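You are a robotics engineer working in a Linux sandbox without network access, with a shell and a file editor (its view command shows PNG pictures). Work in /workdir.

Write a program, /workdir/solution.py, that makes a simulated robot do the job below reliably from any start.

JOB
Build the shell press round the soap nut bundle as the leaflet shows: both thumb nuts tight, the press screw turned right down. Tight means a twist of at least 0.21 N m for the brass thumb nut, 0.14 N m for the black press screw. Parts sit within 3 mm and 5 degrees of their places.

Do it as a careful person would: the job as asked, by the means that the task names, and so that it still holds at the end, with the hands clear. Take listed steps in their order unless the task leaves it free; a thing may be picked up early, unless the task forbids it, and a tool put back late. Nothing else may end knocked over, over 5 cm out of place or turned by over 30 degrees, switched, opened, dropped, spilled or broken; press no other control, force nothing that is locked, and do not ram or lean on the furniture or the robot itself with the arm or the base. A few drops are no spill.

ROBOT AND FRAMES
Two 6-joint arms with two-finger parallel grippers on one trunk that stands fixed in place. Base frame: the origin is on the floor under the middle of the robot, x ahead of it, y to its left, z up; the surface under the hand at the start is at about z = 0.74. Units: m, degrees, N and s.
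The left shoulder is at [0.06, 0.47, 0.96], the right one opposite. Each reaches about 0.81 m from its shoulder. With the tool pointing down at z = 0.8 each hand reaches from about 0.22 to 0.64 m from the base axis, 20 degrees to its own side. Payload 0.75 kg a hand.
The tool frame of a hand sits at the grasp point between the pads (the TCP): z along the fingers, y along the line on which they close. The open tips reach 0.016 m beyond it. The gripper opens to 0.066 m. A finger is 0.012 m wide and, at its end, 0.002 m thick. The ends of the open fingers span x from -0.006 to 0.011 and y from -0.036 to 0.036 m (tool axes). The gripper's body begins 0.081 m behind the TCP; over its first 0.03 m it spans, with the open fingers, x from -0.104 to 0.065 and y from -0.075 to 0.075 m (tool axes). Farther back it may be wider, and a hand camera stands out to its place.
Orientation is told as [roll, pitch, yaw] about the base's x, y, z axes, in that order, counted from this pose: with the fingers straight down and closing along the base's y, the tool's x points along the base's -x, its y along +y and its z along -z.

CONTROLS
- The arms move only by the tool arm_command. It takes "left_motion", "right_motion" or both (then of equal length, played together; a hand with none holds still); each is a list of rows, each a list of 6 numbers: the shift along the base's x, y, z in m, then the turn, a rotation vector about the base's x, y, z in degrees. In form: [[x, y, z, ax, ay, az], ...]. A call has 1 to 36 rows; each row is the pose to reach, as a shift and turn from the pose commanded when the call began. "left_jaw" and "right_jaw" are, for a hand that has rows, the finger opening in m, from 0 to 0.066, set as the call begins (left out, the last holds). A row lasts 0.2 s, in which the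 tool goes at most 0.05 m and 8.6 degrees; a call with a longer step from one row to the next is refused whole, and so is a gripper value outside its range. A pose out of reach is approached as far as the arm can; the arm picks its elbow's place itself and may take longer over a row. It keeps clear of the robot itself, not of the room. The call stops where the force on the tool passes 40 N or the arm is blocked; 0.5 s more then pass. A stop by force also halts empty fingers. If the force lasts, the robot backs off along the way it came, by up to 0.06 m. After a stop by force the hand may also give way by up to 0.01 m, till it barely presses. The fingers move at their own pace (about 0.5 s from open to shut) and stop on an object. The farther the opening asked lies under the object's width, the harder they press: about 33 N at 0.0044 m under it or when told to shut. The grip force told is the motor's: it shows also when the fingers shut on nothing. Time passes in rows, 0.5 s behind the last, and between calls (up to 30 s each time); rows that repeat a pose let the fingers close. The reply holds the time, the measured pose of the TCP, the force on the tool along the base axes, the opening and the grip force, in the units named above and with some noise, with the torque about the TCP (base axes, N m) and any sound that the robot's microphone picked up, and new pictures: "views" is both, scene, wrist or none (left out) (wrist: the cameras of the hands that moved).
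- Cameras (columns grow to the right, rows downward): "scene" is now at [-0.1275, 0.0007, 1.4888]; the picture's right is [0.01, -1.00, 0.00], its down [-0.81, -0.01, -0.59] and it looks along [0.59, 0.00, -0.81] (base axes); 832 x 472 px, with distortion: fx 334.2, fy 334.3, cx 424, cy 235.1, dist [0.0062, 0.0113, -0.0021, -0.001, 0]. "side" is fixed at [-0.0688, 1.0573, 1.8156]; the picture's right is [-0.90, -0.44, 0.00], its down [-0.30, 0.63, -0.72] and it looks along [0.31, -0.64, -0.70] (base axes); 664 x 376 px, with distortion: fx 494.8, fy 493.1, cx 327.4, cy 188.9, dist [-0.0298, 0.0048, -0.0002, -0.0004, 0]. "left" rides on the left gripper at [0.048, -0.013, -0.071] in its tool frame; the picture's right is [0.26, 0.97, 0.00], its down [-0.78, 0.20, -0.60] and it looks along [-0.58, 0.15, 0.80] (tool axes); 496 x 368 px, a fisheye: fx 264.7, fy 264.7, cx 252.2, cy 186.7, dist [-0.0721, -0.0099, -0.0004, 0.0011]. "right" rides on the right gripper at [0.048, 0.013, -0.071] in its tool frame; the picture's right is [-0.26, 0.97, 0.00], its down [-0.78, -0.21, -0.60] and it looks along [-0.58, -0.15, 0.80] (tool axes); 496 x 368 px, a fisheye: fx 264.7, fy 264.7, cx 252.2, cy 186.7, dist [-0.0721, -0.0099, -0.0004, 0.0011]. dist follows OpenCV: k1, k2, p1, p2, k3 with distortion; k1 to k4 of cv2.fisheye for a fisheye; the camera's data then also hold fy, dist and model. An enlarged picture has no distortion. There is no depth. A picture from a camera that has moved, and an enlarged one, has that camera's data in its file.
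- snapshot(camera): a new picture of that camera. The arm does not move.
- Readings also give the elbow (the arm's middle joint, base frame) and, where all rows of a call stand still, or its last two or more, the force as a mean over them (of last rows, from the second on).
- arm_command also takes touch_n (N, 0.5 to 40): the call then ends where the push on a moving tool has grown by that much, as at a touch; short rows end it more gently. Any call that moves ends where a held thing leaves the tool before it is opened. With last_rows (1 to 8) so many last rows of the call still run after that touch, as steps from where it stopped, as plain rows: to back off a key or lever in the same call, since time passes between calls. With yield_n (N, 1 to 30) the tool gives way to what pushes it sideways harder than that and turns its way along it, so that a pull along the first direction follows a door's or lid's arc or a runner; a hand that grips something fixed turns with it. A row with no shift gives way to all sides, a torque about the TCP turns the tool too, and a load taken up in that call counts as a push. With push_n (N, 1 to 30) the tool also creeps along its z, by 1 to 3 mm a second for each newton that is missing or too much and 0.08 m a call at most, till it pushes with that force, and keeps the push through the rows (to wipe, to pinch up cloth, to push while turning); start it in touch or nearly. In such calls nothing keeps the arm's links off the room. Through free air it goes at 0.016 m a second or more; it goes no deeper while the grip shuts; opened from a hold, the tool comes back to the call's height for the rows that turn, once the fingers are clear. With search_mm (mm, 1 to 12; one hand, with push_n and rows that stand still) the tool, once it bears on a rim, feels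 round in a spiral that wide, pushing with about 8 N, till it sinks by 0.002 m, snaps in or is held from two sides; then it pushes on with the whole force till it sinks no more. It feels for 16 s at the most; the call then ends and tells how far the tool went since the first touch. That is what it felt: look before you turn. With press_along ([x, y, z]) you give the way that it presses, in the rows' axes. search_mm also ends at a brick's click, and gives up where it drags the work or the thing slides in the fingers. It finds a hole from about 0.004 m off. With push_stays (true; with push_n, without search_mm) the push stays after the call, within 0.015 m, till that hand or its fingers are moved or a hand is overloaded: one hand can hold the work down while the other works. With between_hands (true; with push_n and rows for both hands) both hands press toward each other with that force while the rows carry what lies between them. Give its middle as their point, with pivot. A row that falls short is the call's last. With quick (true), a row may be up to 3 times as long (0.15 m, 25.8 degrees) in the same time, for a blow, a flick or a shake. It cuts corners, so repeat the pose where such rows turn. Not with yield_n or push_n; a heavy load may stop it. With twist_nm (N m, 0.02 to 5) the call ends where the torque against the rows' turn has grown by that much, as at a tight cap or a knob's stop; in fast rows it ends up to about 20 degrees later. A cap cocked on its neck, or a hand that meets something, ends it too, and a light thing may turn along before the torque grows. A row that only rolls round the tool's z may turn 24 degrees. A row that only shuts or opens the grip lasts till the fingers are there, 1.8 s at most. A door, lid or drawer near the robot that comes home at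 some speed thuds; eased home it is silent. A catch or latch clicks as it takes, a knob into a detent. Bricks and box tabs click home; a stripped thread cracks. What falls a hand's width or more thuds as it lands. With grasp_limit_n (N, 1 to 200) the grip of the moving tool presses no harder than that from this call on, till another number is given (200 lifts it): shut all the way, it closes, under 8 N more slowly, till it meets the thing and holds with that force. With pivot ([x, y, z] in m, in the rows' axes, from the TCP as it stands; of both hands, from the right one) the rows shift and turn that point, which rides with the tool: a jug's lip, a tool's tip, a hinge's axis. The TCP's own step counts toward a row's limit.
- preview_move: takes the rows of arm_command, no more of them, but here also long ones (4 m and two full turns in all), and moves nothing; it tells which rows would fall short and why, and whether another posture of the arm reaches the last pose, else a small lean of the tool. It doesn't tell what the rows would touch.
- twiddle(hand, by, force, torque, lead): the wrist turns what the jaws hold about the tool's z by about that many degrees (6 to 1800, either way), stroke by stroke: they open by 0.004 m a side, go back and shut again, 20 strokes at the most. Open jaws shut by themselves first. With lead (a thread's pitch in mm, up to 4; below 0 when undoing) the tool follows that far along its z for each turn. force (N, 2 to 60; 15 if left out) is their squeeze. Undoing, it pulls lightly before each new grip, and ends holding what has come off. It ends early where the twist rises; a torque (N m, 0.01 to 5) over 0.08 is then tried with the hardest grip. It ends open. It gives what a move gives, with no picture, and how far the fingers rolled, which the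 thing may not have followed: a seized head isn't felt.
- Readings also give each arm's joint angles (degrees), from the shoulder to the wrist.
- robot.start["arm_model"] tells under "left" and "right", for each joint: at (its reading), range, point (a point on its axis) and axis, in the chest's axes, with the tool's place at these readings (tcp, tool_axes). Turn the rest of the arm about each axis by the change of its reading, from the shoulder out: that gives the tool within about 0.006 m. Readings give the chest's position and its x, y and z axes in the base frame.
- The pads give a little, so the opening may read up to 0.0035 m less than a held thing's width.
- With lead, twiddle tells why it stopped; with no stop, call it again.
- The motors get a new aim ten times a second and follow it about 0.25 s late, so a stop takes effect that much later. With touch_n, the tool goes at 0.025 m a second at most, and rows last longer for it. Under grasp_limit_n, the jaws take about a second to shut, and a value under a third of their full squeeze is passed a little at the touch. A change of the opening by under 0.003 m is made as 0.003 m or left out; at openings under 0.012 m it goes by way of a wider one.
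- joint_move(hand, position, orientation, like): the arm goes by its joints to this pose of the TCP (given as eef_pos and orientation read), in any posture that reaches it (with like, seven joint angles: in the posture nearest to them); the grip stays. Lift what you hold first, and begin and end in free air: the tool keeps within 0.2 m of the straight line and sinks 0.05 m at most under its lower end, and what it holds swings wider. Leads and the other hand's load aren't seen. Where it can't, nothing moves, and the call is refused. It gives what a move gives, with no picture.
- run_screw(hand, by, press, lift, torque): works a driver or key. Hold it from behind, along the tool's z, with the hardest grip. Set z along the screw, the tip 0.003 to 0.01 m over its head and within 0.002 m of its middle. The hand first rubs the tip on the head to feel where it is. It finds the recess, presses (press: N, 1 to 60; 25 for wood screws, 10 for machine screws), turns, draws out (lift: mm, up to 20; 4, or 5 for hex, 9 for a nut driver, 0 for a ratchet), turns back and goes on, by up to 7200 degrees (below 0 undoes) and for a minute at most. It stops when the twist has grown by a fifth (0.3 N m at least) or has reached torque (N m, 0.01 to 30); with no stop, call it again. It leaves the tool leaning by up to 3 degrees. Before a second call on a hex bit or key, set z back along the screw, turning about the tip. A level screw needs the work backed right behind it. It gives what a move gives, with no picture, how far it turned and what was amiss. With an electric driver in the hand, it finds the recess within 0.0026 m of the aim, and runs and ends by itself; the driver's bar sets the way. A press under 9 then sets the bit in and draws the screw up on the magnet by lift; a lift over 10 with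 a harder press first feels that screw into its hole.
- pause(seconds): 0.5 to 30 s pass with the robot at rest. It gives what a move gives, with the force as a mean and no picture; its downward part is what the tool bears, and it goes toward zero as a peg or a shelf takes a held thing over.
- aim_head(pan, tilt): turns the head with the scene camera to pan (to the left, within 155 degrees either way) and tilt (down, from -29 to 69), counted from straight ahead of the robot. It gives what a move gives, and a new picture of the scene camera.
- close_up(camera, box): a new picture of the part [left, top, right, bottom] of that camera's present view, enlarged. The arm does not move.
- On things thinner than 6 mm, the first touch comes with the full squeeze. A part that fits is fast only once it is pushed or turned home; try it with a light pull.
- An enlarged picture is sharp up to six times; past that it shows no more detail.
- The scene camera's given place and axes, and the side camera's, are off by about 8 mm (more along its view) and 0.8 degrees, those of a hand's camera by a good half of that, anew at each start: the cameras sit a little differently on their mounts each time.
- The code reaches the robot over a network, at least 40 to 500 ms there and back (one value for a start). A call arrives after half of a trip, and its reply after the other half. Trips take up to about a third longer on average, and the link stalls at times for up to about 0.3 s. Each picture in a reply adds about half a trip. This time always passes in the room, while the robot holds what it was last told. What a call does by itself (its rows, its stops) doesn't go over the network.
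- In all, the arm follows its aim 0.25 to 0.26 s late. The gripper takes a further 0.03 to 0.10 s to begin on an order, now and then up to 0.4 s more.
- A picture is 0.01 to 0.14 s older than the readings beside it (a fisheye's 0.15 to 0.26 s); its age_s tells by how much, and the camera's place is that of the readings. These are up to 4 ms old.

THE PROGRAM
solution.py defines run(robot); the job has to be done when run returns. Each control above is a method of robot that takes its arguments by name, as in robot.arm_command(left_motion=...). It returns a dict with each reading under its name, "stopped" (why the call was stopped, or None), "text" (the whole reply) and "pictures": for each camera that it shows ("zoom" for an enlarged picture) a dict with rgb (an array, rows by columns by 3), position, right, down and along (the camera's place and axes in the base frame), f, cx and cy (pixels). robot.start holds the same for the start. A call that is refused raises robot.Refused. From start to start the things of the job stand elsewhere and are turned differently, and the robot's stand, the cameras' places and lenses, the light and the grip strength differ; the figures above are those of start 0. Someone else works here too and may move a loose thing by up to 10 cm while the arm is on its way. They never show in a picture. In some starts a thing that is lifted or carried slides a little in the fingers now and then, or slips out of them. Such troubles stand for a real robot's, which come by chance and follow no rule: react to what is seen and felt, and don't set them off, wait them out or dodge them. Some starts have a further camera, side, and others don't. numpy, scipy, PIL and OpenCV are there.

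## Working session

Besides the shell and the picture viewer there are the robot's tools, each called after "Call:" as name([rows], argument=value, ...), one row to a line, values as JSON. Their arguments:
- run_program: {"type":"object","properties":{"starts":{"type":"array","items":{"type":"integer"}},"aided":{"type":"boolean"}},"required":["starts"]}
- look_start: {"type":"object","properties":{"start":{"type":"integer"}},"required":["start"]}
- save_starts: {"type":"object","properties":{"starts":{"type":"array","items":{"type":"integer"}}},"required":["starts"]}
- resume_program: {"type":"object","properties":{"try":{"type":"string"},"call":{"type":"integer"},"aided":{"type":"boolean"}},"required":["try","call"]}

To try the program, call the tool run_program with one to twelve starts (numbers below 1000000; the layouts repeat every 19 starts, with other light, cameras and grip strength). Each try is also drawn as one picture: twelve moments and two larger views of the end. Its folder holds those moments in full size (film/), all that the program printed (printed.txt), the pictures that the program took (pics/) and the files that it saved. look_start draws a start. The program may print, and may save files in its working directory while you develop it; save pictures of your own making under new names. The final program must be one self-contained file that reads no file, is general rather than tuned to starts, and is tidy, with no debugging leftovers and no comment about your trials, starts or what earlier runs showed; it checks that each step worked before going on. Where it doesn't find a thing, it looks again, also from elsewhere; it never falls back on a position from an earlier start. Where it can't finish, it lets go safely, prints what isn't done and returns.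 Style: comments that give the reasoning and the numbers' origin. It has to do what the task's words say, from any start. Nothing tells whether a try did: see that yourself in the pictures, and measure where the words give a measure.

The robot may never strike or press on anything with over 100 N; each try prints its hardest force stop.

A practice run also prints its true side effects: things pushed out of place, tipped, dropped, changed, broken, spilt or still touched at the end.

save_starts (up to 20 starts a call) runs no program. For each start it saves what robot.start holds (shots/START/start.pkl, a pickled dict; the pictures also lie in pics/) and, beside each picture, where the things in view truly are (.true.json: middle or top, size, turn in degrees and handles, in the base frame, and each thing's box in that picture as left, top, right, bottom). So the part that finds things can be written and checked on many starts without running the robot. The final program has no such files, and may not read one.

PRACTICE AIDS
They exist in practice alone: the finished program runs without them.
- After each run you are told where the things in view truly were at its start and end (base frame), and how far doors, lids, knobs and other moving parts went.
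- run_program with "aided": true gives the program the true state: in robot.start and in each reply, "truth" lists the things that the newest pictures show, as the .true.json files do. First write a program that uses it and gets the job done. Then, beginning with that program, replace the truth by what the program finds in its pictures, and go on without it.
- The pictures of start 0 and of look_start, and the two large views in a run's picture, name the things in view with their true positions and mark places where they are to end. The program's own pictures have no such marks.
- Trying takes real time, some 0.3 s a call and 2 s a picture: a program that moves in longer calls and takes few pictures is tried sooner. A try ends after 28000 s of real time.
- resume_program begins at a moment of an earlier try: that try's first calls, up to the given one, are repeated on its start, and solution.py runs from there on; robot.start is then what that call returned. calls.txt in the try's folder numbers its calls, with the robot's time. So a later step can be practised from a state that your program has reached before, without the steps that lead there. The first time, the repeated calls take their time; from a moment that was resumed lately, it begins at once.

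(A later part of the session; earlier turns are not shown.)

```bash
cd /workdir && wc -l src/*.py && cat src/cell.py
```

```text
   211 src/arm.py
   270 src/cell.py
   130 src/eyes.py
   242 src/find.py
   211 src/fit.py
   337 src/geom.py
   377 src/job.py
   136 src/kin.py
   103 src/parts.py
  2017 total


# ----------------------------------------------------------------------------
# What is where, and how a hand can get at it
# ----------------------------------------------------------------------------

LEANS = (0, 8, -8, 15, -15, 22, -22, 30, -30, 38, -38, 45, -45, 52, 58)  # degrees between tool and part


class Part(Body):
    """A loose part. Given in mm: its width, the height at which it is gripped, its seat on the frame, and
    how far above the seat it first meets its mate. lean is how many degrees the tool may lean to fit it,
    and twist how tight it is to be, in N m, if it has a thread."""

    def __init__(self, name, shape, width, grip, seat, entry, lean, twist=0.0):
        super().__init__(name, shape)
        self.width, self.grip, self.entry, self.lean, self.twist = width * MM, grip * MM, entry * MM, lean, twist
        self.seat = pose(np.array(seat) * MM)
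        self.top = shape.skin[:, 2].max()
        self.opening = min(self.width + 24 * MM, Arm.OPEN)
        self.any_turn = name != 'bridge'
        # How far above its seat it is let go. The fingers do not fit into the basket with the bundle, and
        # a threaded part only goes on as far as the start of its thread.
        self.let_go = {'bundle': 37, 'nut': 7.5, 'screw': 11.5}.get(name, 0) * MM
        self.found = self.started = self.fitted = False

    def grasp(self, lean):
        """The tool's pose in the part's axes; the jaws always close square to the part's axis."""
        axes = tool_axes(0, lean * DEG)
        return pose(UP * self.grip - axes @ PAD, axes)

    def like(self, goal, near):
        """The goal, turned about its axis as close to near as the part's symmetry allows."""
        turn = heading(goal[:3, :3].T @ swing(near[:3, 2], goal[:3, 2]) @ near[:3, 0])
        return goal @ pose(axes=about_z(turn if self.any_turn else round(turn / math.pi) * math.pi))


def kit():
    """The parts in the leaflet's order. Each seat is the sum of the heights of what lies under it."""
    nut = nut_shape()
    return [Part('cup', cup_shape(), 59, 32, (0, 0, 16), 5, 22),
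            Part('sieve', sieve_shape(), 59, 11.5, (0, 0, 54), 6, 15),
            Part('basket', basket_shape(), 48, 36, (0, 0, 64), 6, 22),
            Part('bundle', bundle_shape(), 39, 16, (0, 0, 64), 48, 15),
            Part('ram', ram_shape(), 18, 24.5, (0, 0, 94), 18, 15),
            Part('bridge', bridge_shape(), 30, 7, (0, 0, 129.6), 21, 15),
            Part('nut', nut, 27.6, 8, (66, 0, 141.4), 9.2, 22, twist=0.21),
            Part('nut', nut, 27.6, 8, (-66, 0, 141.4), 9.2, 22, twist=0.21),
            Part('screw', screw_shape(), 43, 44.5, (0, 0, 125.5), 17.5, 22, twist=0.14)]


class Cell:
    """The things on the table and the arms among them."""

    def __init__(self, arms):
        self.arms = arms
        self.board, self.frame, self.parts = Body('board', board_shape()), Body('frame', frame_shape()), kit()
        self.leaflet = Body('leaflet', Shape().block((-240, 180, 0), (240, 400, 350)), parent=self.board)
        self.stands = Body('stands', Shape().block((161, -103, 8), (239, -67, 18)).tube(0, 10, 8, 30, (200, 80)), parent=self.board)
        # The table, and the box round the arms' base plate that the robot keeps its hands out of. preview_move
        # shows that box to end at x = 168 and z = 840; the rest is for the error of the arms' readings.
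        self.room = Body('room', Shape().block((-500, -1000, 0), (1500, 1000, TABLE / MM))
                         .block((-500, -600, 0), (185, 600, 845)))

    def standing(self):
        """Everything whose place is known and that no hand holds."""
        held = [arm.held for arm in self.arms]
        return [self.board, self.frame] + [part for part in self.parts if part.found and part not in held]

    def scenery(self):
        """Everything that can hide something."""
        return self.standing() + [body for arm in self.arms for body in (*arm.fingers, arm.held) if body]

    def obstacles(self, but=None):
        return [body for body in self.standing()[1:] if body is not but]

    def gaps(self, bodies, obstacles):
        """The clearance of each of the bodies from the fixtures (first) and from each of the obstacles."""
        table = []
        for body in bodies:
            fixed = min(other.shape.distance(apply(inv(other.pose) @ body.pose, body.shape.skin))
                        for other in (self.room, self.board, self.leaflet))
            table.append([fixed] + [gap(body, other) for other in obstacles])
        return np.array(table)

    def crowding(self, arm, T, way, opening, obstacles):
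        """A cost for how near the hand comes to things at T and on its way there; infinite if it hits them."""
        worst = np.min([self.gaps(arm.stand_ins(shifted(T, way * share), opening), obstacles)
                        for share in (0, 0.5, 1)], axis=0) / MM
        bulk, fingers = worst[:2], worst[2:]
        if bulk.min() < 6 or fingers.min() < 0.3:
            return math.inf
        return ((np.maximum(25 - bulk, 0) / 10) ** 2).sum() + ((np.maximum(12 - fingers, 0) / 8) ** 2).sum()

    def best_grip(self, arm, part, place, grasp, rise=0.0):
        """The cost and pose of the best way for an arm to hold the part at a place: the grasp, at any turn
        about the part's axis. With a rise the part is lowered that far; otherwise the hand comes along its fingers."""
        offers = []
        for turn in np.arange(0, 360, 10 if part.any_turn else 180) * DEG:
            T = place @ pose(axes=about_z(turn)) @ grasp
            way = UP * rise if rise else -T[:3, 2] * 50 * MM
            strain = arm.strain(T) if T[2, 2] < -0.35 else math.inf
            if strain < math.inf:
                offers.append((max(strain, arm.strain(shifted(T, way))), T, way))
        best, obstacles = (math.inf, None), self.obstacles(but=part)
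        for strain, T, way in sorted(offers, key=lambda offer: offer[0]):
            if strain >= best[0]:
                break
            cost = strain + self.crowding(arm, T, way, part.opening, obstacles)
            if cost < best[0]:
                best = cost, T
        return best[0] + (angle_between(grasp[:3, 2], -UP) / (20 * DEG)) ** 2, best[1]

    def seat(self, part, above=0.0):
        return shifted(self.frame.pose @ part.seat, UP * above)

    def fitting_grip(self, arm, part, grasp):
        return self.best_grip(arm, part, self.seat(part, part.let_go), grasp, part.entry - part.let_go + 10 * MM)

    def free_places(self, part):
        """Flat places where the part can stand clear of everything else, the roomiest and nearest first."""
        middle, others = self.board.position, self.obstacles(but=part) + [self.stands]
        offers = []
        for xy in grid((0.26, middle[1] - 0.28), (middle[0] + 0.06, middle[1] + 0.28), 35 * MM):
            for axes in [np.eye(3)] if part.any_turn else [about_z(a * DEG) for a in (0, 45, 90, 135)]:
                trial = Body('trial', part.shape, pose((*xy, surface(self.board, xy)), axes))
                inside = inside_board(self.board, apply(trial.pose, part.shape.skin))
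                astride = inside.min() < 8 * MM and inside.max() > -8 * MM
                room = 0 if astride else min(gap(trial, other, 0.06) for other in others)
                if room > 25 * MM:
                    offers.append((np.linalg.norm(xy - (0.36, 0)) / 0.15 - min(room, 0.06) / 0.02, trial.pose))
        return [T for _, T in sorted(offers, key=lambda offer: offer[0])]

    def plan(self, part):
        """How to move the part next: arm, lean, the hand's pose at the part, the part's next place (None for
        its seat) and the hand's pose there. If no one grip serves both ends, it is set down in between."""
        ways = list(itertools.product(self.arms, LEANS))
        fits = {(arm, lean): self.fitting_grip(arm, part, part.grasp(lean)) for arm, lean in ways if abs(lean) <= part.lean}
        fits = {way: grip for way, grip in fits.items() if grip[0] < math.inf}

        def grips_at(place):
            return functools.cache(lambda arm, lean: self.best_grip(arm, part, place, part.grasp(lean)))

        pick = grips_at(part.pose)
        offers = [(pick(*way)[0] + cost, *way, pick(*way)[1], None, T) for way, (cost, T) in fits.items()
                  if pick(*way)[0] < math.inf]
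        if fits and not offers:
            picks = sorted((way for way in ways if pick(*way)[0] < math.inf), key=lambda way: pick(*way)[0])[:6]
            for place in self.free_places(part) if picks else []:
                at = grips_at(place)
                onward = min((at(*way)[0] + cost for way, (cost, _) in fits.items() if abs(way[1]) < 10), default=math.inf)
                if onward < math.inf:
                    offers += [(pick(*way)[0] + at(*way)[0] + onward, *way, pick(*way)[1], place, at(*way)[1])
                               for way in picks if at(*way)[0] < math.inf]
                if len({id(offer[4]) for offer in offers}) >= 6:
                    break
        if not offers:
            raise Setback('no arm can bring the %s to its place' % part.name)
        return min(offers, key=lambda offer: offer[0])[1:]

    def plan_put_aside(self, arm):
        """A place for the held part, and the hand's pose there."""
        for place in self.free_places(arm.held):
            cost, T = self.best_grip(arm, arm.held, place, inv(arm.held.local))
            if cost < math.inf:
                return place, T
        raise Setback('there is no room to put the %s down' % arm.held.name)

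    def plan_screwing(self, part):
        """The arm that stands best upright over a threaded part, and its hand's pose."""
        offers = [(*self.best_grip(arm, part, self.seat(part, part.let_go), part.grasp(0)), arm) for arm in self.arms]
        cost, T, arm = min(offers, key=lambda offer: offer[0])
        if cost == math.inf:
            raise Setback('no arm can turn the %s' % part.name)
        return arm, T

    def route(self, arm, T, opening):
        """Joint angles that take the hand up, over everything and down to T."""
        load = arm.held and (arm.held.shape, arm.held.local)
        other = next(other for other in self.arms if other is not arm)
        obstacles, start = self.obstacles() + other.stand_ins(other.hand.pose, other.opening), arm.hand.pose

        def clearance(path):
            poses = [arm.error.true(arm.linkage.forward(q)) for q in path]
            return min(self.gaps(arm.stand_ins(at, opening, load), obstacles).min() for at in poses)

        wanted = 22 * MM
        first, last = (min(clearance([q]), wanted) - 3 * MM for q in (arm.expected, arm.joints_for(T)))
        offers = []
        for height in min(start[2, 3], T[2, 3]) + np.arange(0, 0.3, 0.03):
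            up, over = (arm.linkage.drawn_in(shifted(at, UP * max(height - at[2, 3], 0)),
                                             max(arm.linkage.stretch(at), 0.95)) for at in (start, T))
            rising, falling = arm.straight(up), arm.straight(T, over)
            steps = np.linalg.norm(difference(over, up) * np.repeat([1, 0.1], 3)) / 0.02
            across = list(np.linspace(rising[-1], arm.joints_for(over), 3 + int(steps))[1:])
            spare = clearance(across) - wanted
            if spare > -15 * MM:
                spare = min(spare, clearance(rising) - first, clearance(falling) - last)
            offers.append((spare, rising + across + falling))
            if spare > 0:
                break
        spare, path = max(offers, key=lambda offer: offer[0])
        if spare < -12 * MM:
            raise Setback('the %s hand has no clear way' % arm.name)
        return path

    def post_grips(self, arm, post):
        """The ways for an arm to hold a post of the frame, low down so that dragging does not tip it."""
        grips = []
        for height, lean, aside in itertools.product((70, 82), (24, 30, 37, 45, 55), (0, 12, -12)):
            way = (post, height * MM, lean * DEG, aside * DEG)
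            T = post_grip(self.frame.pose, arm, *way)
            if arm.strain(T) < math.inf:
                cost = arm.strain(T) + self.crowding(arm, T, -T[:3, 2] * 50 * MM, 40 * MM, self.obstacles())
                grips.append((cost + (height - 70) / 10, way))
        return sorted(grip for grip in grips if grip[0] < math.inf)

    def can_drag(self, frame, ways):
        """Whether, with the frame at that pose, the hands on its posts are in reach and clear of things."""
        trial, hands = Body('frame', self.frame.shape, frame), []
        for arm, way in ways.items():
            T = post_grip(frame, arm, *way)
            hands.append(arm.stand_ins(T, 40 * MM))
            gaps = self.gaps(hands[-1], [trial] + self.standing()[2:])
            if arm.strain(T) == math.inf or gaps[:2].min() < 4 * MM or gaps[2:].min() < 0:
                return False
        return len(hands) == 1 or min(gap(a, b) for a, b in itertools.product(*hands)) > 12 * MM

    def station(self, post):
        """Where the frame is to stand, with this post to the left and clear of parts that jut over the board.

        Where it is delivered, an upright hand does not reach it. Between the robot and the board both arms
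        reach over it, and the right one over both posts.
        """
        offers = []
        for y in (-0.04, -0.025, -0.055, -0.01):
            trial = Body('trial', self.frame.shape, pose((0.26, y, TABLE), about_z(post * math.pi / 2)))
            offers.append((min([gap(trial, part) for part in self.standing()[2:]] + [15 * MM]), trial.pose))
        return max(offers, key=lambda offer: offer[0])[1]

    def plan_drag(self):
        """The hands' grips on the posts and the frame's goal. Best are two hands that can go all the way."""
        left, right = self.arms
        grips = {(arm, post): self.post_grips(arm, post) for arm in self.arms for post in (1, -1)}
        offers = []
        for post in (1, -1):
            goal = self.station(post)
            change = difference(goal, self.frame.pose)
            turning, stages = 8 * abs(change[5]), [nudged(self.frame.pose, change * k / 8) for k in range(1, 9)]

            def stages_lost(arm, way):
                return len(list(itertools.dropwhile(lambda stage: self.can_drag(stage, {arm: way}), stages)))

            def costs(arm, held):
                return sorted((cost + 2.5 * stages_lost(arm, way), way) for cost, way in grips[arm, held])[:12]

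            lefts, rights = costs(left, post), costs(right, -post)
            offers += [(turning + a + b, {left: one, right: other}, goal) for a, one in lefts for b, other in rights]
            offers += [(turning + cost + 100, {arm: way}, goal) for arm, ways in ((left, lefts), (right, rights))
                       for cost, way in ways]
        for _, ways, goal in sorted(offers, key=lambda offer: offer[0]):
            if self.can_drag(self.frame.pose, ways):
                return ways, goal
        raise Setback('no hand reaches a post of the frame')


def post_grip(frame, arm, post, height, lean, aside):
    """The hand on a post, leaning away from its shoulder; the post lies well inside the fingertips."""
    at = apply(frame, (post * POST, 0, height))
    return pose(at, tool_axes(heading(at - arm.linkage.shoulder) + aside, lean)) @ pose((0, 0, 3 * MM))
```

```bash
cd /workdir && cat src/job.py | head -420
```

```text
# ----------------------------------------------------------------------------
# The job
# ----------------------------------------------------------------------------

SPIN = 160 * DEG  # a stroke on a thread runs from -SPIN to SPIN; the last joint ends at 180 degrees


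class Job:
    """The steps of the leaflet."""

    def __init__(self, robot):
        self.motion = Motion(robot)
        self.arms = self.motion.arms
        self.cell = Cell(self.arms)
        self.eyes = Eyes(self.motion, self.cell)

    # Moving about

    @staticmethod
    def rest_pose(arm):
        """In front of the shoulder, out of the head camera's view of the table."""
        return pose((0.25, -0.5 * arm.side, 1.05), DOWN)

    def at_rest(self, arm):
        return np.linalg.norm(arm.hand.position - self.rest_pose(arm)[:3, 3]) < 0.05

    def park(self, arms):
        for arm in arms:
            if not self.at_rest(arm):
                self.travel(arm, self.rest_pose(arm))

    def make_way_for(self, arm):
        self.park([other for other in self.arms if other is not arm])

    def travel(self, arm, T, opening=None):
        path = self.cell.route(arm, T, max(arm.opening, opening or 0))
        self.motion.follow({arm: path}, speed=0.7 if arm.held else 1.0, jaws=opening, hold=2)
        self.check_hold(arm)

    def shift(self, arm, way):
        """A short straight move that gives way towards the shoulder where the arm's reach ends."""
        self.motion.move(arm, arm.linkage.drawn_in(shifted(arm.hand.pose, way), 0.985), speed=0.3, hold=2)

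    def settle(self, arm, T, within, point=PAD, tries=5):
        """Brings a point of the hand to its place at T; within is the miss allowed along each tool axis in mm."""
        self.motion.move(arm, T, speed=0.3, hold=1)
        for number in range(tries):
            if arm.miss(T, within, point) < 1 + 0.15 * number:
                break
            self.motion.peck(arm, T, -T[:3, 2] * 5 * MM)

    @staticmethod
    def check_hold(arm):
        if arm.held and not arm.grips(arm.held):
            part = arm.let_go()
            part.found = False
            raise Setback('the %s is not in the %s hand' % (part.name, arm.name))

    def prepare(self):
        for arm in self.arms:
            self.motion.anchor(arm)
        self.motion.follow({arm: [arm.joints_for(self.rest_pose(arm))] for arm in self.arms}, jaws=45 * MM, hold=3)
        for arm in self.arms:
            self.eyes.calibrate(arm)
        self.eyes.survey()

    # Step 1: the frame

    def frame_in_place(self):
        frame = self.cell.frame
        miss = difference(self.cell.station(math.copysign(1, frame.pose[1, 0])), frame.pose)
        on_board = inside_board(self.cell.board, apply(frame.pose, frame.shape.skin)).max() > -2 * MM
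        return np.linalg.norm(miss[:2]) < 18 * MM and abs(miss[5]) < 15 * DEG and not on_board

    def bring_frame(self):
        for _ in range(5):
            if self.frame_in_place():
                return
            ways, goal = self.cell.plan_drag()
            self.take_posts(ways)
            self.drag(ways, goal)
            self.park(self.arms)
            self.eyes.survey()
        raise Setback('the frame does not come to where the arms can work on it')

    def take_posts(self, ways):
        frame = self.cell.frame
        for arm, way in ways.items():
            self.travel(arm, post_grip(frame.pose, arm, *way) @ pose((0, 0, -90 * MM)), 40 * MM)
            self.eyes.look(arm, frame)
            self.motion.move(arm, post_grip(frame.pose, arm, *way) @ pose((0, 0, -40 * MM)), speed=0.5, hold=2)
            self.eyes.look(arm, frame)
            self.settle(arm, post_grip(frame.pose, arm, *way), (3, 2, 3))
        self.motion.jaws(ways, 0.0)
        if not self.on_posts(ways):
            raise Setback('a hand missed its post')

    @staticmethod
    def on_posts(arms):
        return all(11 * MM < arm.opening < 17 * MM for arm in arms)

    def drag(self, ways, goal):
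        """Slides the frame towards the goal. The soft arms trail their command, so they are led by an imagined
        frame that is moved on by what the real one still lacks."""
        frame, arms = self.cell.frame, list(ways)
        start = frame.pose
        led = start.copy()
        offsets = {arm: arm.hand.position - post_grip(start, arm, *way)[:3, 3] for arm, way in ways.items()}

        def twists():
            return np.array([heading(frame.pose[:3, :3].T @ arm.hand.axis) for arm in arms])

        first = twists()
        for _ in range(20 if len(arms) == 2 else 3):
            lack = difference(goal, frame.pose) * (1, 1, 0, 0, 0, len(arms) == 2)
            lead, far = difference(led, frame.pose), np.linalg.norm(lack[:2])
            if far < 5 * MM and abs(lack[5]) < 5 * DEG or np.linalg.norm(lead[:2]) > 35 * MM:
                break
            share = min(0.8, 30 * MM / far)
            turn = np.clip(lack[5] * min(0.8, 1.5 * share), *(np.array([-18, 18]) * DEG - lead[5]))
            led = nudged(led, np.r_[lack[:2] * share, -lead[2], 0, 0, turn])
            if not self.cell.can_drag(led, ways):
                break
            self.motion.follow({arm: arm.straight(shifted(post_grip(led, arm, *way), offsets[arm]))
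                                for arm, way in ways.items()}, speed=0.3, touching=True)
            posts = {way[0]: arm.hand.position - 3 * MM * arm.hand.axis - offsets[arm] for arm, way in ways.items()}
            axes = about_z(heading(posts[1] - posts[-1])) if len(arms) == 2 else start[:3, :3]
            middle = np.mean([at - post * POST * axes[:, 0] for post, at in posts.items()], axis=0)
            frame.pose = pose((*middle[:2], surface(self.cell.board, middle)), axes)
            # A post that turns between the pads rolls towards the tips, by 5 mm in 40 degrees.
            if not self.on_posts(arms) or np.abs(wrap(twists() - first)).max() > 40 * DEG:
                break
        self.motion.relax(arms)
        self.motion.jaws(arms, 40 * MM)
        self.motion.follow({arm: arm.straight(arm.hand.pose @ pose((0, 0, -70 * MM))) for arm in arms}, speed=0.5)

    # Steps 2 to 9: taking the parts and putting them in

    def seek(self, part):
        """Looks for a missing part from each side of the table, with the hands' cameras."""
        for arm, y, turn in ((arm, *view) for view in ((-0.15, 0), (-0.15, 50), (-0.35, 0), (-0.4, 70)) for arm in self.arms):
            if part.found:
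                return
            self.make_way_for(arm)
            self.travel(arm, pose((0.26, arm.side * y, 1.02), tool_axes(arm.side * turn * DEG)), Arm.OPEN)
            with contextlib.suppress(Setback):
                self.eyes.survey_from(arm)
        if not part.found:
            raise Setback('the %s is nowhere in sight' % part.name)

    def pick(self, arm, part, lean, T):
        grasp = part.grasp(lean)
        planned = T @ inv(grasp)

        def grip(back=0.0):
            return part.like(part.pose, planned) @ grasp @ pose((0, 0, -back))

        # How far back the fingertips are level with the nearest point of the part, but for the bridge's far ends.
        clear = TIP - apply(inv(grasp), part.shape.skin[np.abs(part.shape.skin[:, 0]) < 35 * MM])[:, 2].min()
        self.make_way_for(arm)
        self.travel(arm, grip(clear + 36 * MM), part.opening)
        self.eyes.look(arm, part)
        self.motion.move(arm, grip(clear + 3 * MM), speed=0.4, hold=2)
        self.eyes.look(arm, part)
        spare = (part.opening - part.width) / 2 / MM
        if arm.miss(grip(clear), (5, spare / 3, 10)) > 1:
            self.settle(arm, grip(clear), (3, spare / 3, 4))
        self.settle(arm, grip(), (1.6, 2, 1.5))
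        self.motion.jaws([arm], 0.0)
        arm.take(part)
        self.check_hold(arm)
        self.shift(arm, UP * 35 * MM)
        self.check_hold(arm)

    @staticmethod
    def hand_for(arm, place, planned):
        """The hand's pose, turned as planned, that brings the held part to the place."""
        part = arm.held
        return part.like(place, planned @ part.local) @ inv(part.local)

    def set_down(self, arm, place, planned):
        self.travel(arm, shifted(self.hand_for(arm, place, planned), UP * 25 * MM))
        with contextlib.suppress(Setback):  # the soft arm also finds the table unseen
            self.eyes.look(arm)
        self.settle(arm, shifted(self.hand_for(arm, place, planned), UP * 6 * MM), (3, 3, 3))
        self.motion.move(arm, shifted(self.hand_for(arm, place, planned), -UP * 3 * MM), speed=0.1, touching=True, hold=1)
        self.eyes.look(arm, self.release(arm))

    def release(self, arm):
        self.check_hold(arm)
        self.motion.relax([arm])
        part = arm.let_go()
        self.open_and_leave(arm, part)
        return part

    def open_and_leave(self, arm, part):
        self.motion.jaws([arm], part.width + 14 * MM)
        self.shift(arm, -arm.hand.axis * (part.top - part.grip + 25 * MM))

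    def off_seat(self, part):
        """The part's offset from its seat: sideways, upwards, and the tilt."""
        off = inv(self.cell.seat(part)) @ part.pose
        return np.linalg.norm(off[:2, 3]), off[2, 3], angle_between(off[:3, 2], UP)

    def insert(self, arm, planned):
        """Brings the held part over its seat and into its mate, trying again where it lands on the rim."""
        cell, part = self.cell, arm.held

        def at(height, aside=(0, 0)):
            return self.hand_for(arm, shifted(cell.seat(part), np.r_[aside, height]), planned)

        self.travel(arm, at(part.entry + 14 * MM))
        self.eyes.look(arm)
        if angle_between(at(0)[:3, 2], planned[:3, 2]) > 5 * DEG:  # it has swung in the fingers
            cost, planned = cell.fitting_grip(arm, part, inv(part.local))
            if cost == math.inf:
                raise Setback('the %s sits too crooked in the hand' % part.name)
            self.travel(arm, at(part.entry + 14 * MM))
            self.eyes.look(arm)
        for number in range(10):
            # From the fourth try on, the aim goes round by the golden angle.
            aside = np.zeros(2) if number < 3 else 1.1 * MM * np.array([math.cos(2.4 * number), math.sin(2.4 * number)])
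            self.settle(arm, at(part.entry + 4 * MM, aside), (0.9, 0.9, 2.5), part.local[:3, 3], tries=3)
            if number % 3 == 0:
                self.eyes.look(arm)
                if arm.miss(at(part.entry + 3 * MM, aside), (0.9, 0.9, 4), part.local[:3, 3]) > 1:
                    self.settle(arm, at(part.entry + 3 * MM, aside), (0.9, 0.9, 2.5), part.local[:3, 3], tries=3)
            self.motion.move(arm, at(max(part.entry - 8 * MM, part.let_go - 5 * MM), aside), speed=0.1, touching=True, hold=1)
            self.check_hold(arm)
            sideways, height, _ = self.off_seat(part)
            if part.name == 'nut':  # it sinks only 1.5 mm onto its stud, but cannot stay on top if this well centred
                if height < part.entry - 1.2 * MM or height < part.entry + 0.5 * MM and sideways < 1.1 * MM:
                    return
            elif height < part.entry - 3 * MM:
                if part.entry - part.let_go > 7 * MM:
                    push = 0 if part.name == 'bundle' else 4 * MM
                    self.motion.move(arm, at(part.let_go - push), speed=0.15, touching=True, hold=1)
                if self.off_seat(part)[1] < part.let_go + 3 * MM:
                    return
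        raise Setback('the %s does not go into its place' % part.name)

    def check_seated(self, arm, part, above=0.0):
        part.hang_on(self.cell.frame)
        if part.name == 'bundle':  # it has fallen the last of the way
            part.local = part.seat
        self.eyes.look(arm, part)
        sideways, height, tilt = self.off_seat(part)
        part.started = math.hypot(sideways, height - above) < 2.8 * MM and tilt < 4 * DEG
        if not part.started:
            raise Setback('the %s does not sit right' % part.name)

    def bring(self, part):
        if not part.found:
            self.seek(part)
        for _ in range(4):
            arm, lean, T, place, planned = self.cell.plan(part)
            self.pick(arm, part, lean, T)
            if place is None:
                self.insert(arm, planned)
                return self.check_seated(arm, self.release(arm), part.let_go if part.twist else 0)
            self.set_down(arm, place, planned)
        raise Setback('the %s does not come to hand' % part.name)

    # Steps 8 and 9: the threads

    def take_hold(self, arm, part, spin, force):
        """Opens, turns the hand to spin, and takes the part where it has got to on its thread."""
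        self.motion.roll(arm, spin, 23 * DEG, wait=3, jaws=part.width + 16 * MM)
        self.eyes.look(arm, part)
        grasp = part.grasp(0)
        T = part.like(pose(part.position), arm.hand.pose @ inv(grasp)) @ grasp
        if arm.miss(T, (1.5, 2.5, 2.5)) > 1:
            self.settle(arm, T, (1.5, 2.5, 2.5))
        self.motion.jaws([arm], 0.0, force)
        if not arm.grips(part):
            raise Setback('the hand has missed the %s' % part.name)

    def run_down(self, arm, part):
        """Turns the part, stroke by stroke, till it bears. The grip is light, so that the pads slip first there."""
        heights = []
        for _ in range(20):
            self.take_hold(arm, part, -SPIN, 15)
            heights.append(self.off_seat(part)[1])
            near = heights[-1] < 3 * MM
            # Three strokes make 3.3 mm on the nuts' thread and 4.7 mm on the screw's.
            if len(heights) > 3 and heights[-4] - heights[-1] < 1.2 * MM and not near:
                part.started = False
                raise Setback('the %s does not take its thread' % part.name)
            # A stop comes 0.25 s late, so the strokes are slower where the seat may come.
            stopped = self.motion.roll(arm, SPIN, (9 if near else 16) * DEG, twist_nm=0.1)
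            self.motion.relax([arm])
            if stopped and near:
                return
        raise Setback('the %s does not come to bear' % part.name)

    def tighten(self, arm, part):
        """Twists with 45 % more than is asked. It takes some 20 degrees; in a longer turn that slips,
        the hand would roll off the part."""
        for _ in range(3):
            self.take_hold(arm, part, min(arm.expected[5], 100 * DEG), 200)
            stopped = self.motion.roll(arm, arm.expected[5] + 32 * DEG, 1.5 * DEG, twist_nm=1.45 * part.twist)
            self.motion.relax([arm])
            if stopped:
                return
        raise Setback('the %s does not get tight' % part.name)

    def screw_on(self, part):
        arm, T = self.cell.plan_screwing(part)
        self.make_way_for(arm)
        self.travel(arm, shifted(T, UP * 25 * MM), part.width + 16 * MM)
        self.run_down(arm, part)
        self.tighten(arm, part)
        self.open_and_leave(arm, part)
        self.check_seated(arm, part)
        self.motion.anchor(arm)

    # The whole

    def fit(self, part):
        self.bring_frame()
        if not part.started:
            self.bring(part)
        if part.twist:
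            self.screw_on(part)
        part.fitted = True

    def withdraw(self, arm):
        """Takes a hand away from whatever it was at; only a loose part that it holds comes along."""
        with contextlib.suppress(Setback):
            self.check_hold(arm)
        self.motion.relax([arm])
        if not arm.held:
            self.motion.jaws([arm], arm.opening + 16 * MM)
        self.shift(arm, (UP if arm.held else -arm.hand.axis) * 55 * MM)
        self.motion.anchor(arm)

    def recover(self):
        """Empties the hands and looks afresh at where everything is."""
        for arm in self.arms:
            if not self.at_rest(arm):
                self.withdraw(arm)
        self.park(self.arms)
        self.eyes.survey()
        for arm in self.arms:
            if arm.held:
                self.set_down(arm, *self.cell.plan_put_aside(arm))

    def persist(self, step, recover):
        """Does a step; after a setback, recovers and tries again."""
        for attempt in range(8, -1, -1):
            try:
                if attempt < 8:
                    recover()
                return step()
            except Setback:
                if not attempt:
                    raise

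    def run(self):
        try:
            self.persist(self.prepare, lambda: None)
            self.persist(self.bring_frame, self.recover)
            for part in self.cell.parts:
                self.persist(functools.partial(self.fit, part), self.recover)
        except Setback as setback:
            left = ', '.join(part.name for part in self.cell.parts if not part.fitted)
            print('The press is not finished: %s. Still to fit: %s.' % (setback, left))
            with contextlib.suppress(Setback):
                self.recover()
        with contextlib.suppress(Setback):
            self.persist(lambda: self.park(self.arms), self.recover)


def run(robot):
    Job(robot).run()
```

```bash
cd /workdir && cat src/arm.py src/kin.py
```

```text
class Arm:
    """One arm with its gripper and camera. Poses are true ones, in the head camera's world, unless called read."""

    OPEN = 66 * MM

    def __init__(self, name, start):
        self.name, self.side = name, 1 if name == 'right' else -1
        self.linkage = Linkage(start['arm_model'][name], pose(start['chest position'], np.transpose(start['chest axes'])))
        self.error = ReadingError(self.linkage)
        self.hand = Body('hand', palm_shape(self.side))
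        self.fingers = [Body('finger', finger_shape(side), parent=self.hand) for side in (1, -1)]
        self.forearm = Shape().tube(0, 35, 0, self.linkage.fore / MM)
        self.held = None
        self.update(start)
        self.command = self.read     # the pose that the robot has been told to hold
        self.expected = self.joints  # where that command leaves the joints on average, if the hand is free
        self.slack = np.zeros(6)     # how far the command lies beyond that, within the friction bands
        self.camera = Body('camera', place=inv(self.read) @ Picture(start['pictures'][name]).told, parent=self.hand)

    def update(self, reply):
        turn = Rotation.from_euler('xyz', reply[self.name + '_orientation'], degrees=True).as_matrix()
        self.read = pose(reply[self.name + '_eef_pos'], turn @ DOWN)
        self.hand.pose = self.error.true(self.read)
        self.angles = reply[self.name + '_joint angles']
        self.opening = reply[self.name + '_opening']
        for finger, side in zip(self.fingers, (1, -1)):
            finger.local = pose((0, side * self.opening / 2, 0))

    @property
    def joints(self):
        return self.linkage.angles(self.read)

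    def take_stock(self):
        """After a move that the robot has ended, the command is where the hand is."""
        self.command, self.expected, self.slack = self.read, self.joints, np.zeros(6)

    def take(self, part):
        self.held, part.started = part, False
        part.hang_on(self.hand)

    def let_go(self):
        part, self.held = self.held, None
        part.hang_on(None)
        return part

    def grips(self, part):
        """Whether the jaws are as far apart as on this part; the pads give by up to 3.5 mm."""
        return -7 * MM < self.opening - part.width < 5 * MM

    def miss(self, T, within, point=PAD):
        """How far a point of the hand is from its place at T, in units of within: mm along each tool axis."""
        return np.linalg.norm((apply(self.hand.pose, point) - apply(T, point)) @ T[:3, :3] / MM / within)

    def joints_for(self, T):
        return self.linkage.angles(self.error.read(T))

    def strain(self, T):
        """How awkward a pose is for the arm; infinite if it is out of reach."""
        if self.linkage.stretch(T) > 1.02:
            return math.inf
        read = nudged(T, difference(T, self.error.true(T)))
        stretch = self.linkage.stretch(read)
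        roll, bend, spin = np.abs(self.linkage.angles(read)[3:]) / DEG
        # Near the straight arm and the straight wrist, small moves take large turns of the joints.
        if stretch > 0.982 or roll > 70 or spin > 160 or not 7 < bend < 115:
            return math.inf
        return ((max(stretch - 0.92, 0) / 0.05) ** 2 + (roll / 45) ** 2 + (spin / 160) ** 2
                + (max(25 - bend, 0) / 12) ** 2)

    def stand_ins(self, T, opening, load=None):
        """Copies of hand, fingers, forearm and load (a shape and its place in the hand) for the hand at T."""
        _, axes, points = self.linkage.chain(self.linkage.angles(T))
        bodies = [Body('hand', self.hand.shape, T), Body('forearm', self.forearm, pose(points[2], swing(UP, axes[3])))]
        bodies += [Body('finger', finger.shape, T @ pose((0, side * opening / 2, 0)))
                   for finger, side in zip(self.fingers, (1, -1))]
        return bodies + ([Body('load', load[0], T @ load[1])] if load else [])

    def straight(self, T, start=None):
        """Joint angles along a straight line to T."""
        first = self.linkage.forward(self.expected) if start is None else self.error.read(start)
        change = difference(self.error.read(T), first)
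        count = 1 + int(np.linalg.norm(change[:3]) / 0.02)
        return [self.linkage.angles(nudged(first, change * (k + 1) / count)) for k in range(count)]

    def commands(self, path, speed):
        """The poses to command, row by row, to take the joints through path, and the slack that they leave.

        A joint only moves once its command is beyond its friction band, so each joint is commanded that
        much ahead in the way that it goes. The rows start and end gently.
        """
        path = np.array([self.expected] + list(path))
        poses = [self.linkage.forward(q) for q in path]
        # At full speed a row is 36 mm or 7 degrees, which leaves room for the play within the robot's limits.
        steps = [max(np.linalg.norm(d[:3]) / 0.036, np.linalg.norm(d[3:]) / (7 * DEG), np.abs(turn).max() / (15 * DEG))
                 for d, turn in zip(map(difference, poses[1:], poses), np.diff(path, axis=0))]
        way = np.r_[0, np.cumsum(steps)] / speed + 1e-9 * np.arange(len(path))
        count = math.ceil(way[-1] + min(2, 2 * way[-1]))
        pace = np.minimum(np.minimum(np.arange(count) + 1, count - np.arange(count)), 3)
        reached, slack = path[0], self.slack
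        poses = [self.linkage.forward(reached + slack)]
        for s in np.cumsum(pace) / pace.sum() * way[-1]:
            q = np.array([np.interp(s, way, angle) for angle in path.T])
            play = self.linkage.play(q)
            reached, slack = q, np.clip(slack + 5 * (q - reached), -play, play)
            last, change = poses[-1], difference(self.linkage.forward(reached + slack), poses[-1])
            pieces = math.ceil(max(np.linalg.norm(change[:3]) / 0.049, np.linalg.norm(change[3:]) / (8.4 * DEG), 0.1))
            poses += [nudged(last, change * (k + 1) / pieces) for k in range(pieces)]
        return poses, slack


class Motion:
    """Sends the arms' moves and keeps their readings up to date."""

    def __init__(self, robot):
        self.robot = robot
        self.arms = [Arm(name, robot.start) for name in ('left', 'right')]

    def call(self, control, **arguments):
        try:
            reply = getattr(self.robot, control)(**arguments)
        except self.robot.Refused as refusal:
            raise Setback('the robot refused %s: %s' % (control, refusal))
        if 'left_eef_pos' in reply:
            for arm in self.arms:
                arm.update(reply)
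        return reply

    def rows(self, rows, jaws=None, **options):
        """One call of arm_command; rows are changes of each arm's command. Returns why it ended early, if it did."""
        for arm, changes in rows.items():
            options[arm.name + '_motion'] = np.round(np.array(changes) / np.repeat([1, DEG], 3), 6).tolist()
            if jaws is not None:
                options[arm.name + '_jaw'] = float(np.clip(jaws, 0, Arm.OPEN))
        reply = self.call('arm_command', **options)
        trouble = reply['stopped'] or next((key for key in reply if 'out of reach' in key), None)
        for arm, changes in rows.items():
            arm.command = nudged(arm.command, changes[-1])
            if trouble:
                arm.take_stock()
        return trouble

    def send(self, poses, jaws=None, hold=0, **options):
        """Commands each arm's poses. The first stands for its present command, from which it differs by the sag."""
        count = max(len(p) for p in poses.values()) + hold
        for arm, p in poses.items():
            sag = difference(arm.command, p[0])
            poses[arm] = [nudged(T, sag) for T in p + p[-1:] * (count - len(p))]
        # Rows count from their call's start, and twenty of them stay under half a turn.
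        for first in range(1, count, 20):
            rows = {arm: [difference(T, arm.command) for T in p[first:first + 20]] for arm, p in poses.items()}
            trouble = self.rows(rows, jaws if first == 1 else None, **options)
            if trouble:
                raise Setback('a move ended early: %s' % trouble)

    def anchor(self, arm):
        """Commands the hand's present pose outright, so that the command is known whatever went before."""
        told = arm.read
        orientation = Rotation.from_matrix(told[:3, :3] @ DOWN).as_euler('xyz', degrees=True)
        self.call('joint_move', hand=arm.name, position=told[:3, 3].tolist(), orientation=orientation.tolist(), like=arm.angles)
        arm.take_stock()
        arm.command = told

    def follow(self, paths, speed=1.0, touching=False, **options):
        """Takes arms along paths of joint angles. touching: something may hold the hand back."""
        plans = {arm: arm.commands(path, speed) for arm, path in paths.items()}
        before = {arm: arm.read for arm in paths}
        self.send({arm: plan[0] for arm, plan in plans.items()}, **options)
        for arm, path in paths.items():
            # Each stop scatters by about 0.6 mm, so after a short move only half of the miss is put right.
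            travelled = np.linalg.norm(difference(arm.read, before[arm]) * np.repeat([1, 0.2], 3))
            trust = 0 if touching else min(0.45 + travelled / 0.15, 0.85)
            arm.expected, arm.slack = path[-1] + trust * (arm.joints - path[-1]), plans[arm][1]

    def move(self, arm, T, **options):
        self.follow({arm: arm.straight(T)}, **options)

    def peck(self, arm, T, back, **options):
        """Comes at T afresh from so far back, so that the joints always stop on the same side of their play."""
        start = shifted(T, back)
        self.follow({arm: arm.straight(start) + arm.straight(T, start)}, speed=0.15, hold=1, **options)

    def jaws(self, arms, opening, force=200):
        self.rows({arm: np.zeros((3, 6)) for arm in arms}, opening, grasp_limit_n=force)

    def roll(self, arm, spin, step, wait=0, **options):
        """Turns the last joint alone to spin, by at most step a row, after so many rows at rest.
        Returns whether it was stopped by the twist."""
        spins = np.linspace(arm.expected[5], spin, 1 + math.ceil(abs(spin - arm.expected[5]) / step))
        spins = np.r_[[spins[0]] * wait, spins[1:]]
        for piece in np.array_split(spins, math.ceil(len(spins) / 36)):
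            turns = np.outer(piece - arm.expected[5], np.r_[0, 0, 0, arm.command[:3, 2]])
            arm.expected = np.r_[arm.expected[:5], piece[-1]]
            trouble = self.rows({arm: turns}, **options)
            if trouble and 'torque' in trouble:
                return True
            if trouble:
                raise Setback('a turn ended early: %s' % trouble)
        return False

    def relax(self, arms):
        """Takes the command back to where the hand is, so that it neither pushes nor springs away when let go."""
        poses, before = {}, {arm: arm.joints for arm in arms}
        for arm, now in before.items():
            command = arm.expected + arm.slack
            count = 2 + int(np.abs(command - now).max() / DEG)
            poses[arm] = [arm.linkage.forward(q) for q in np.linspace(command, now, count)]
        self.send(poses, hold=1)
        for arm, now in before.items():
            arm.expected, arm.slack = now, np.zeros(6)


# ----------------------------------------------------------------------------
# The arms
# ----------------------------------------------------------------------------

class Setback(Exception):
    """A step did not go as it should."""


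def about_y(angle):
    c, s = math.cos(angle), math.sin(angle)
    return np.array([[c, 0, s], [0, 1, 0], [-s, 0, c]])


def about_z(angle):
    c, s = math.cos(angle), math.sin(angle)
    return np.array([[c, -s, 0], [s, c, 0], [0, 0, 1]])


def tool_axes(azimuth, lean=0.0, roll=0.0):
    """Fingers leaning out of the vertical towards azimuth, then rolled about their own axis."""
    return about_z(azimuth) @ about_y(-lean) @ about_z(roll) @ DOWN


class Linkage:
    """Shoulder yaw and pitch, elbow, forearm roll, wrist pitch and tool roll, from the robot's arm model."""

    def __init__(self, model, chest):
        points = apply(chest, model['point'])
        self.shoulder, elbow, wrist = points[1], points[3], points[5]
        self.upper = np.linalg.norm(elbow - self.shoulder)
        self.fore = np.linalg.norm(wrist - elbow)
        self.hand = np.linalg.norm(apply(chest, model['tcp']) - wrist)

    def span(self, T):
        """From the shoulder to the wrist."""
        return T[:3, 3] - self.hand * T[:3, 2] - self.shoulder

    def stretch(self, T):
        return np.linalg.norm(self.span(T)) / (self.upper + self.fore)

    def drawn_in(self, T, stretch):
        """T, moved level towards the shoulder if it would stretch the arm more than that."""
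        span = self.span(T)
        room = math.sqrt(max((stretch * (self.upper + self.fore)) ** 2 - span[2] ** 2, 0.01))
        return shifted(T, -unit(span * (1, 1, 0)) * max(np.linalg.norm(span[:2]) - room, 0))

    def angles(self, T):
        span, a, b = self.span(T), self.upper, self.fore
        c = np.clip(np.linalg.norm(span), 0.1, 0.999 * (a + b))
        pitch = angle_between(span, UP) - math.acos((a * a + c * c - b * b) / (2 * a * c))
        elbow = math.acos((c * c - a * a - b * b) / (2 * a * b))
        rest = (about_z(heading(span)) @ about_y(pitch + elbow)).T @ T[:3, :3]
        side = 1 if rest[0, 2] >= 0 else -1  # of the two wrist postures, the one with less forearm roll
        roll, bend = heading(side * rest[:, 2]), side * angle_between(rest[:, 2], UP)
        return np.array([heading(span), pitch, elbow, roll, bend,
                         heading(((about_z(roll) @ about_y(bend)).T @ rest)[:, 0])])

    def chain(self, q):
        """The tool's pose, the joints' axes, and a point on each axis."""
        yawed = about_z(q[0])
        forearm = yawed @ about_y(q[1] + q[2]) @ about_z(q[3])
        tool = forearm @ about_y(q[4]) @ about_z(q[5])
        elbow = self.shoulder + self.upper * (yawed @ about_y(q[1]))[:, 2]
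        wrist = elbow + self.fore * forearm[:, 2]
        axes = np.array([UP, yawed[:, 1], yawed[:, 1], forearm[:, 2], forearm[:, 1], tool[:, 2]])
        points = np.array([self.shoulder, self.shoulder, elbow, wrist, wrist, wrist])
        return pose(wrist + self.hand * tool[:, 2], tool), axes, points

    def forward(self, q):
        return self.chain(q)[0]

    def jacobian(self, q):
        T, axes, points = self.chain(q)
        return np.c_[np.cross(axes, T[:3, 3] - points), axes].T

    def play(self, q):
        """Half the width of each joint's friction band; the shoulder's grows with the weight it holds out."""
        out = self.upper * math.sin(q[1]) + self.fore * math.sin(q[1] + q[2])
        return np.array([0.08, max(1.5 * out - 0.05, 0.3), 0.2, 0.15, 0.08, 0.05]) * DEG


class ReadingError:
    """Where the hand truly is, given what the motors read, learnt from looks at known things.

    A Gaussian process: fixed offsets of the joints, of the head camera's world and of the fingers, which
    carry over to any posture, and a rest that holds only near the posture where it was seen.
    """

    JOINTS = np.array([0.5, 0.8, 1.0, 1.5, 1.5, 2.5]) * DEG
    REST = np.repeat([1.5 * MM, 0.35 * DEG], 3)

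    def __init__(self, linkage):
        self.linkage = linkage
        self.seen = []  # the read pose, the error found there and its covariance
        self.solve()

    def causes(self, read):
        world = freedom((10, 10, 2), (0.1, 0.1, 0.8), about=-read[:3, 3])
        tool = freedom((0.7, 0.7, 0), (0.3, 0.3, 0), read[:3, :3])
        return np.c_[self.linkage.jacobian(self.linkage.angles(read)) * self.JOINTS, world, tool]

    def kernel(self, read):
        apart = (((self.poses[:, :3, 3] - read[:3, 3]) / 0.2) ** 2
                 + ((self.poses[:, :3, 2] - read[:3, 2]) / 0.7) ** 2).sum(axis=1)
        return self.causes(read) @ self.all_causes.T + np.kron(np.exp(-0.5 * apart), np.diag(self.REST ** 2))

    def solve(self):
        self.poses = np.array([read for read, _, _ in self.seen]).reshape(-1, 4, 4)
        self.all_causes = np.vstack([np.zeros((0, 16))] + [self.causes(read) for read in self.poses])
        gram = np.vstack([np.zeros((0, len(self.all_causes)))] + [self.kernel(read) for read in self.poses])
        for k, (_, _, covariance) in enumerate(self.seen):
            # Older looks were at other things, whose own places are a little off; the newest one rules.
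            aged = np.diag(self.REST ** 2) * (0.4 if k < len(self.seen) - 1 else 0.001)
            gram[6 * k:6 * k + 6, 6 * k:6 * k + 6] += covariance + aged
        self.precision = np.linalg.inv(gram)
        self.weights = self.precision @ np.ravel([error for _, error, _ in self.seen])

    def learn(self, read, true, covariance):
        self.seen = self.seen[-29:] + [(read, difference(true, read), covariance)]
        self.solve()

    def true(self, read):
        return nudged(read, self.kernel(read) @ self.weights)

    def read(self, true):
        read = true
        for _ in range(3):
            read = nudged(read, difference(true, self.true(read)))
        return read

    def doubt(self, read):
        """How far the true pose may be from the predicted one, as columns of one-sigma changes."""
        causes, kernel = self.causes(read), self.kernel(read)
        return np.linalg.cholesky(causes @ causes.T + np.diag(2 * self.REST ** 2) - kernel @ self.precision @ kernel.T)
```

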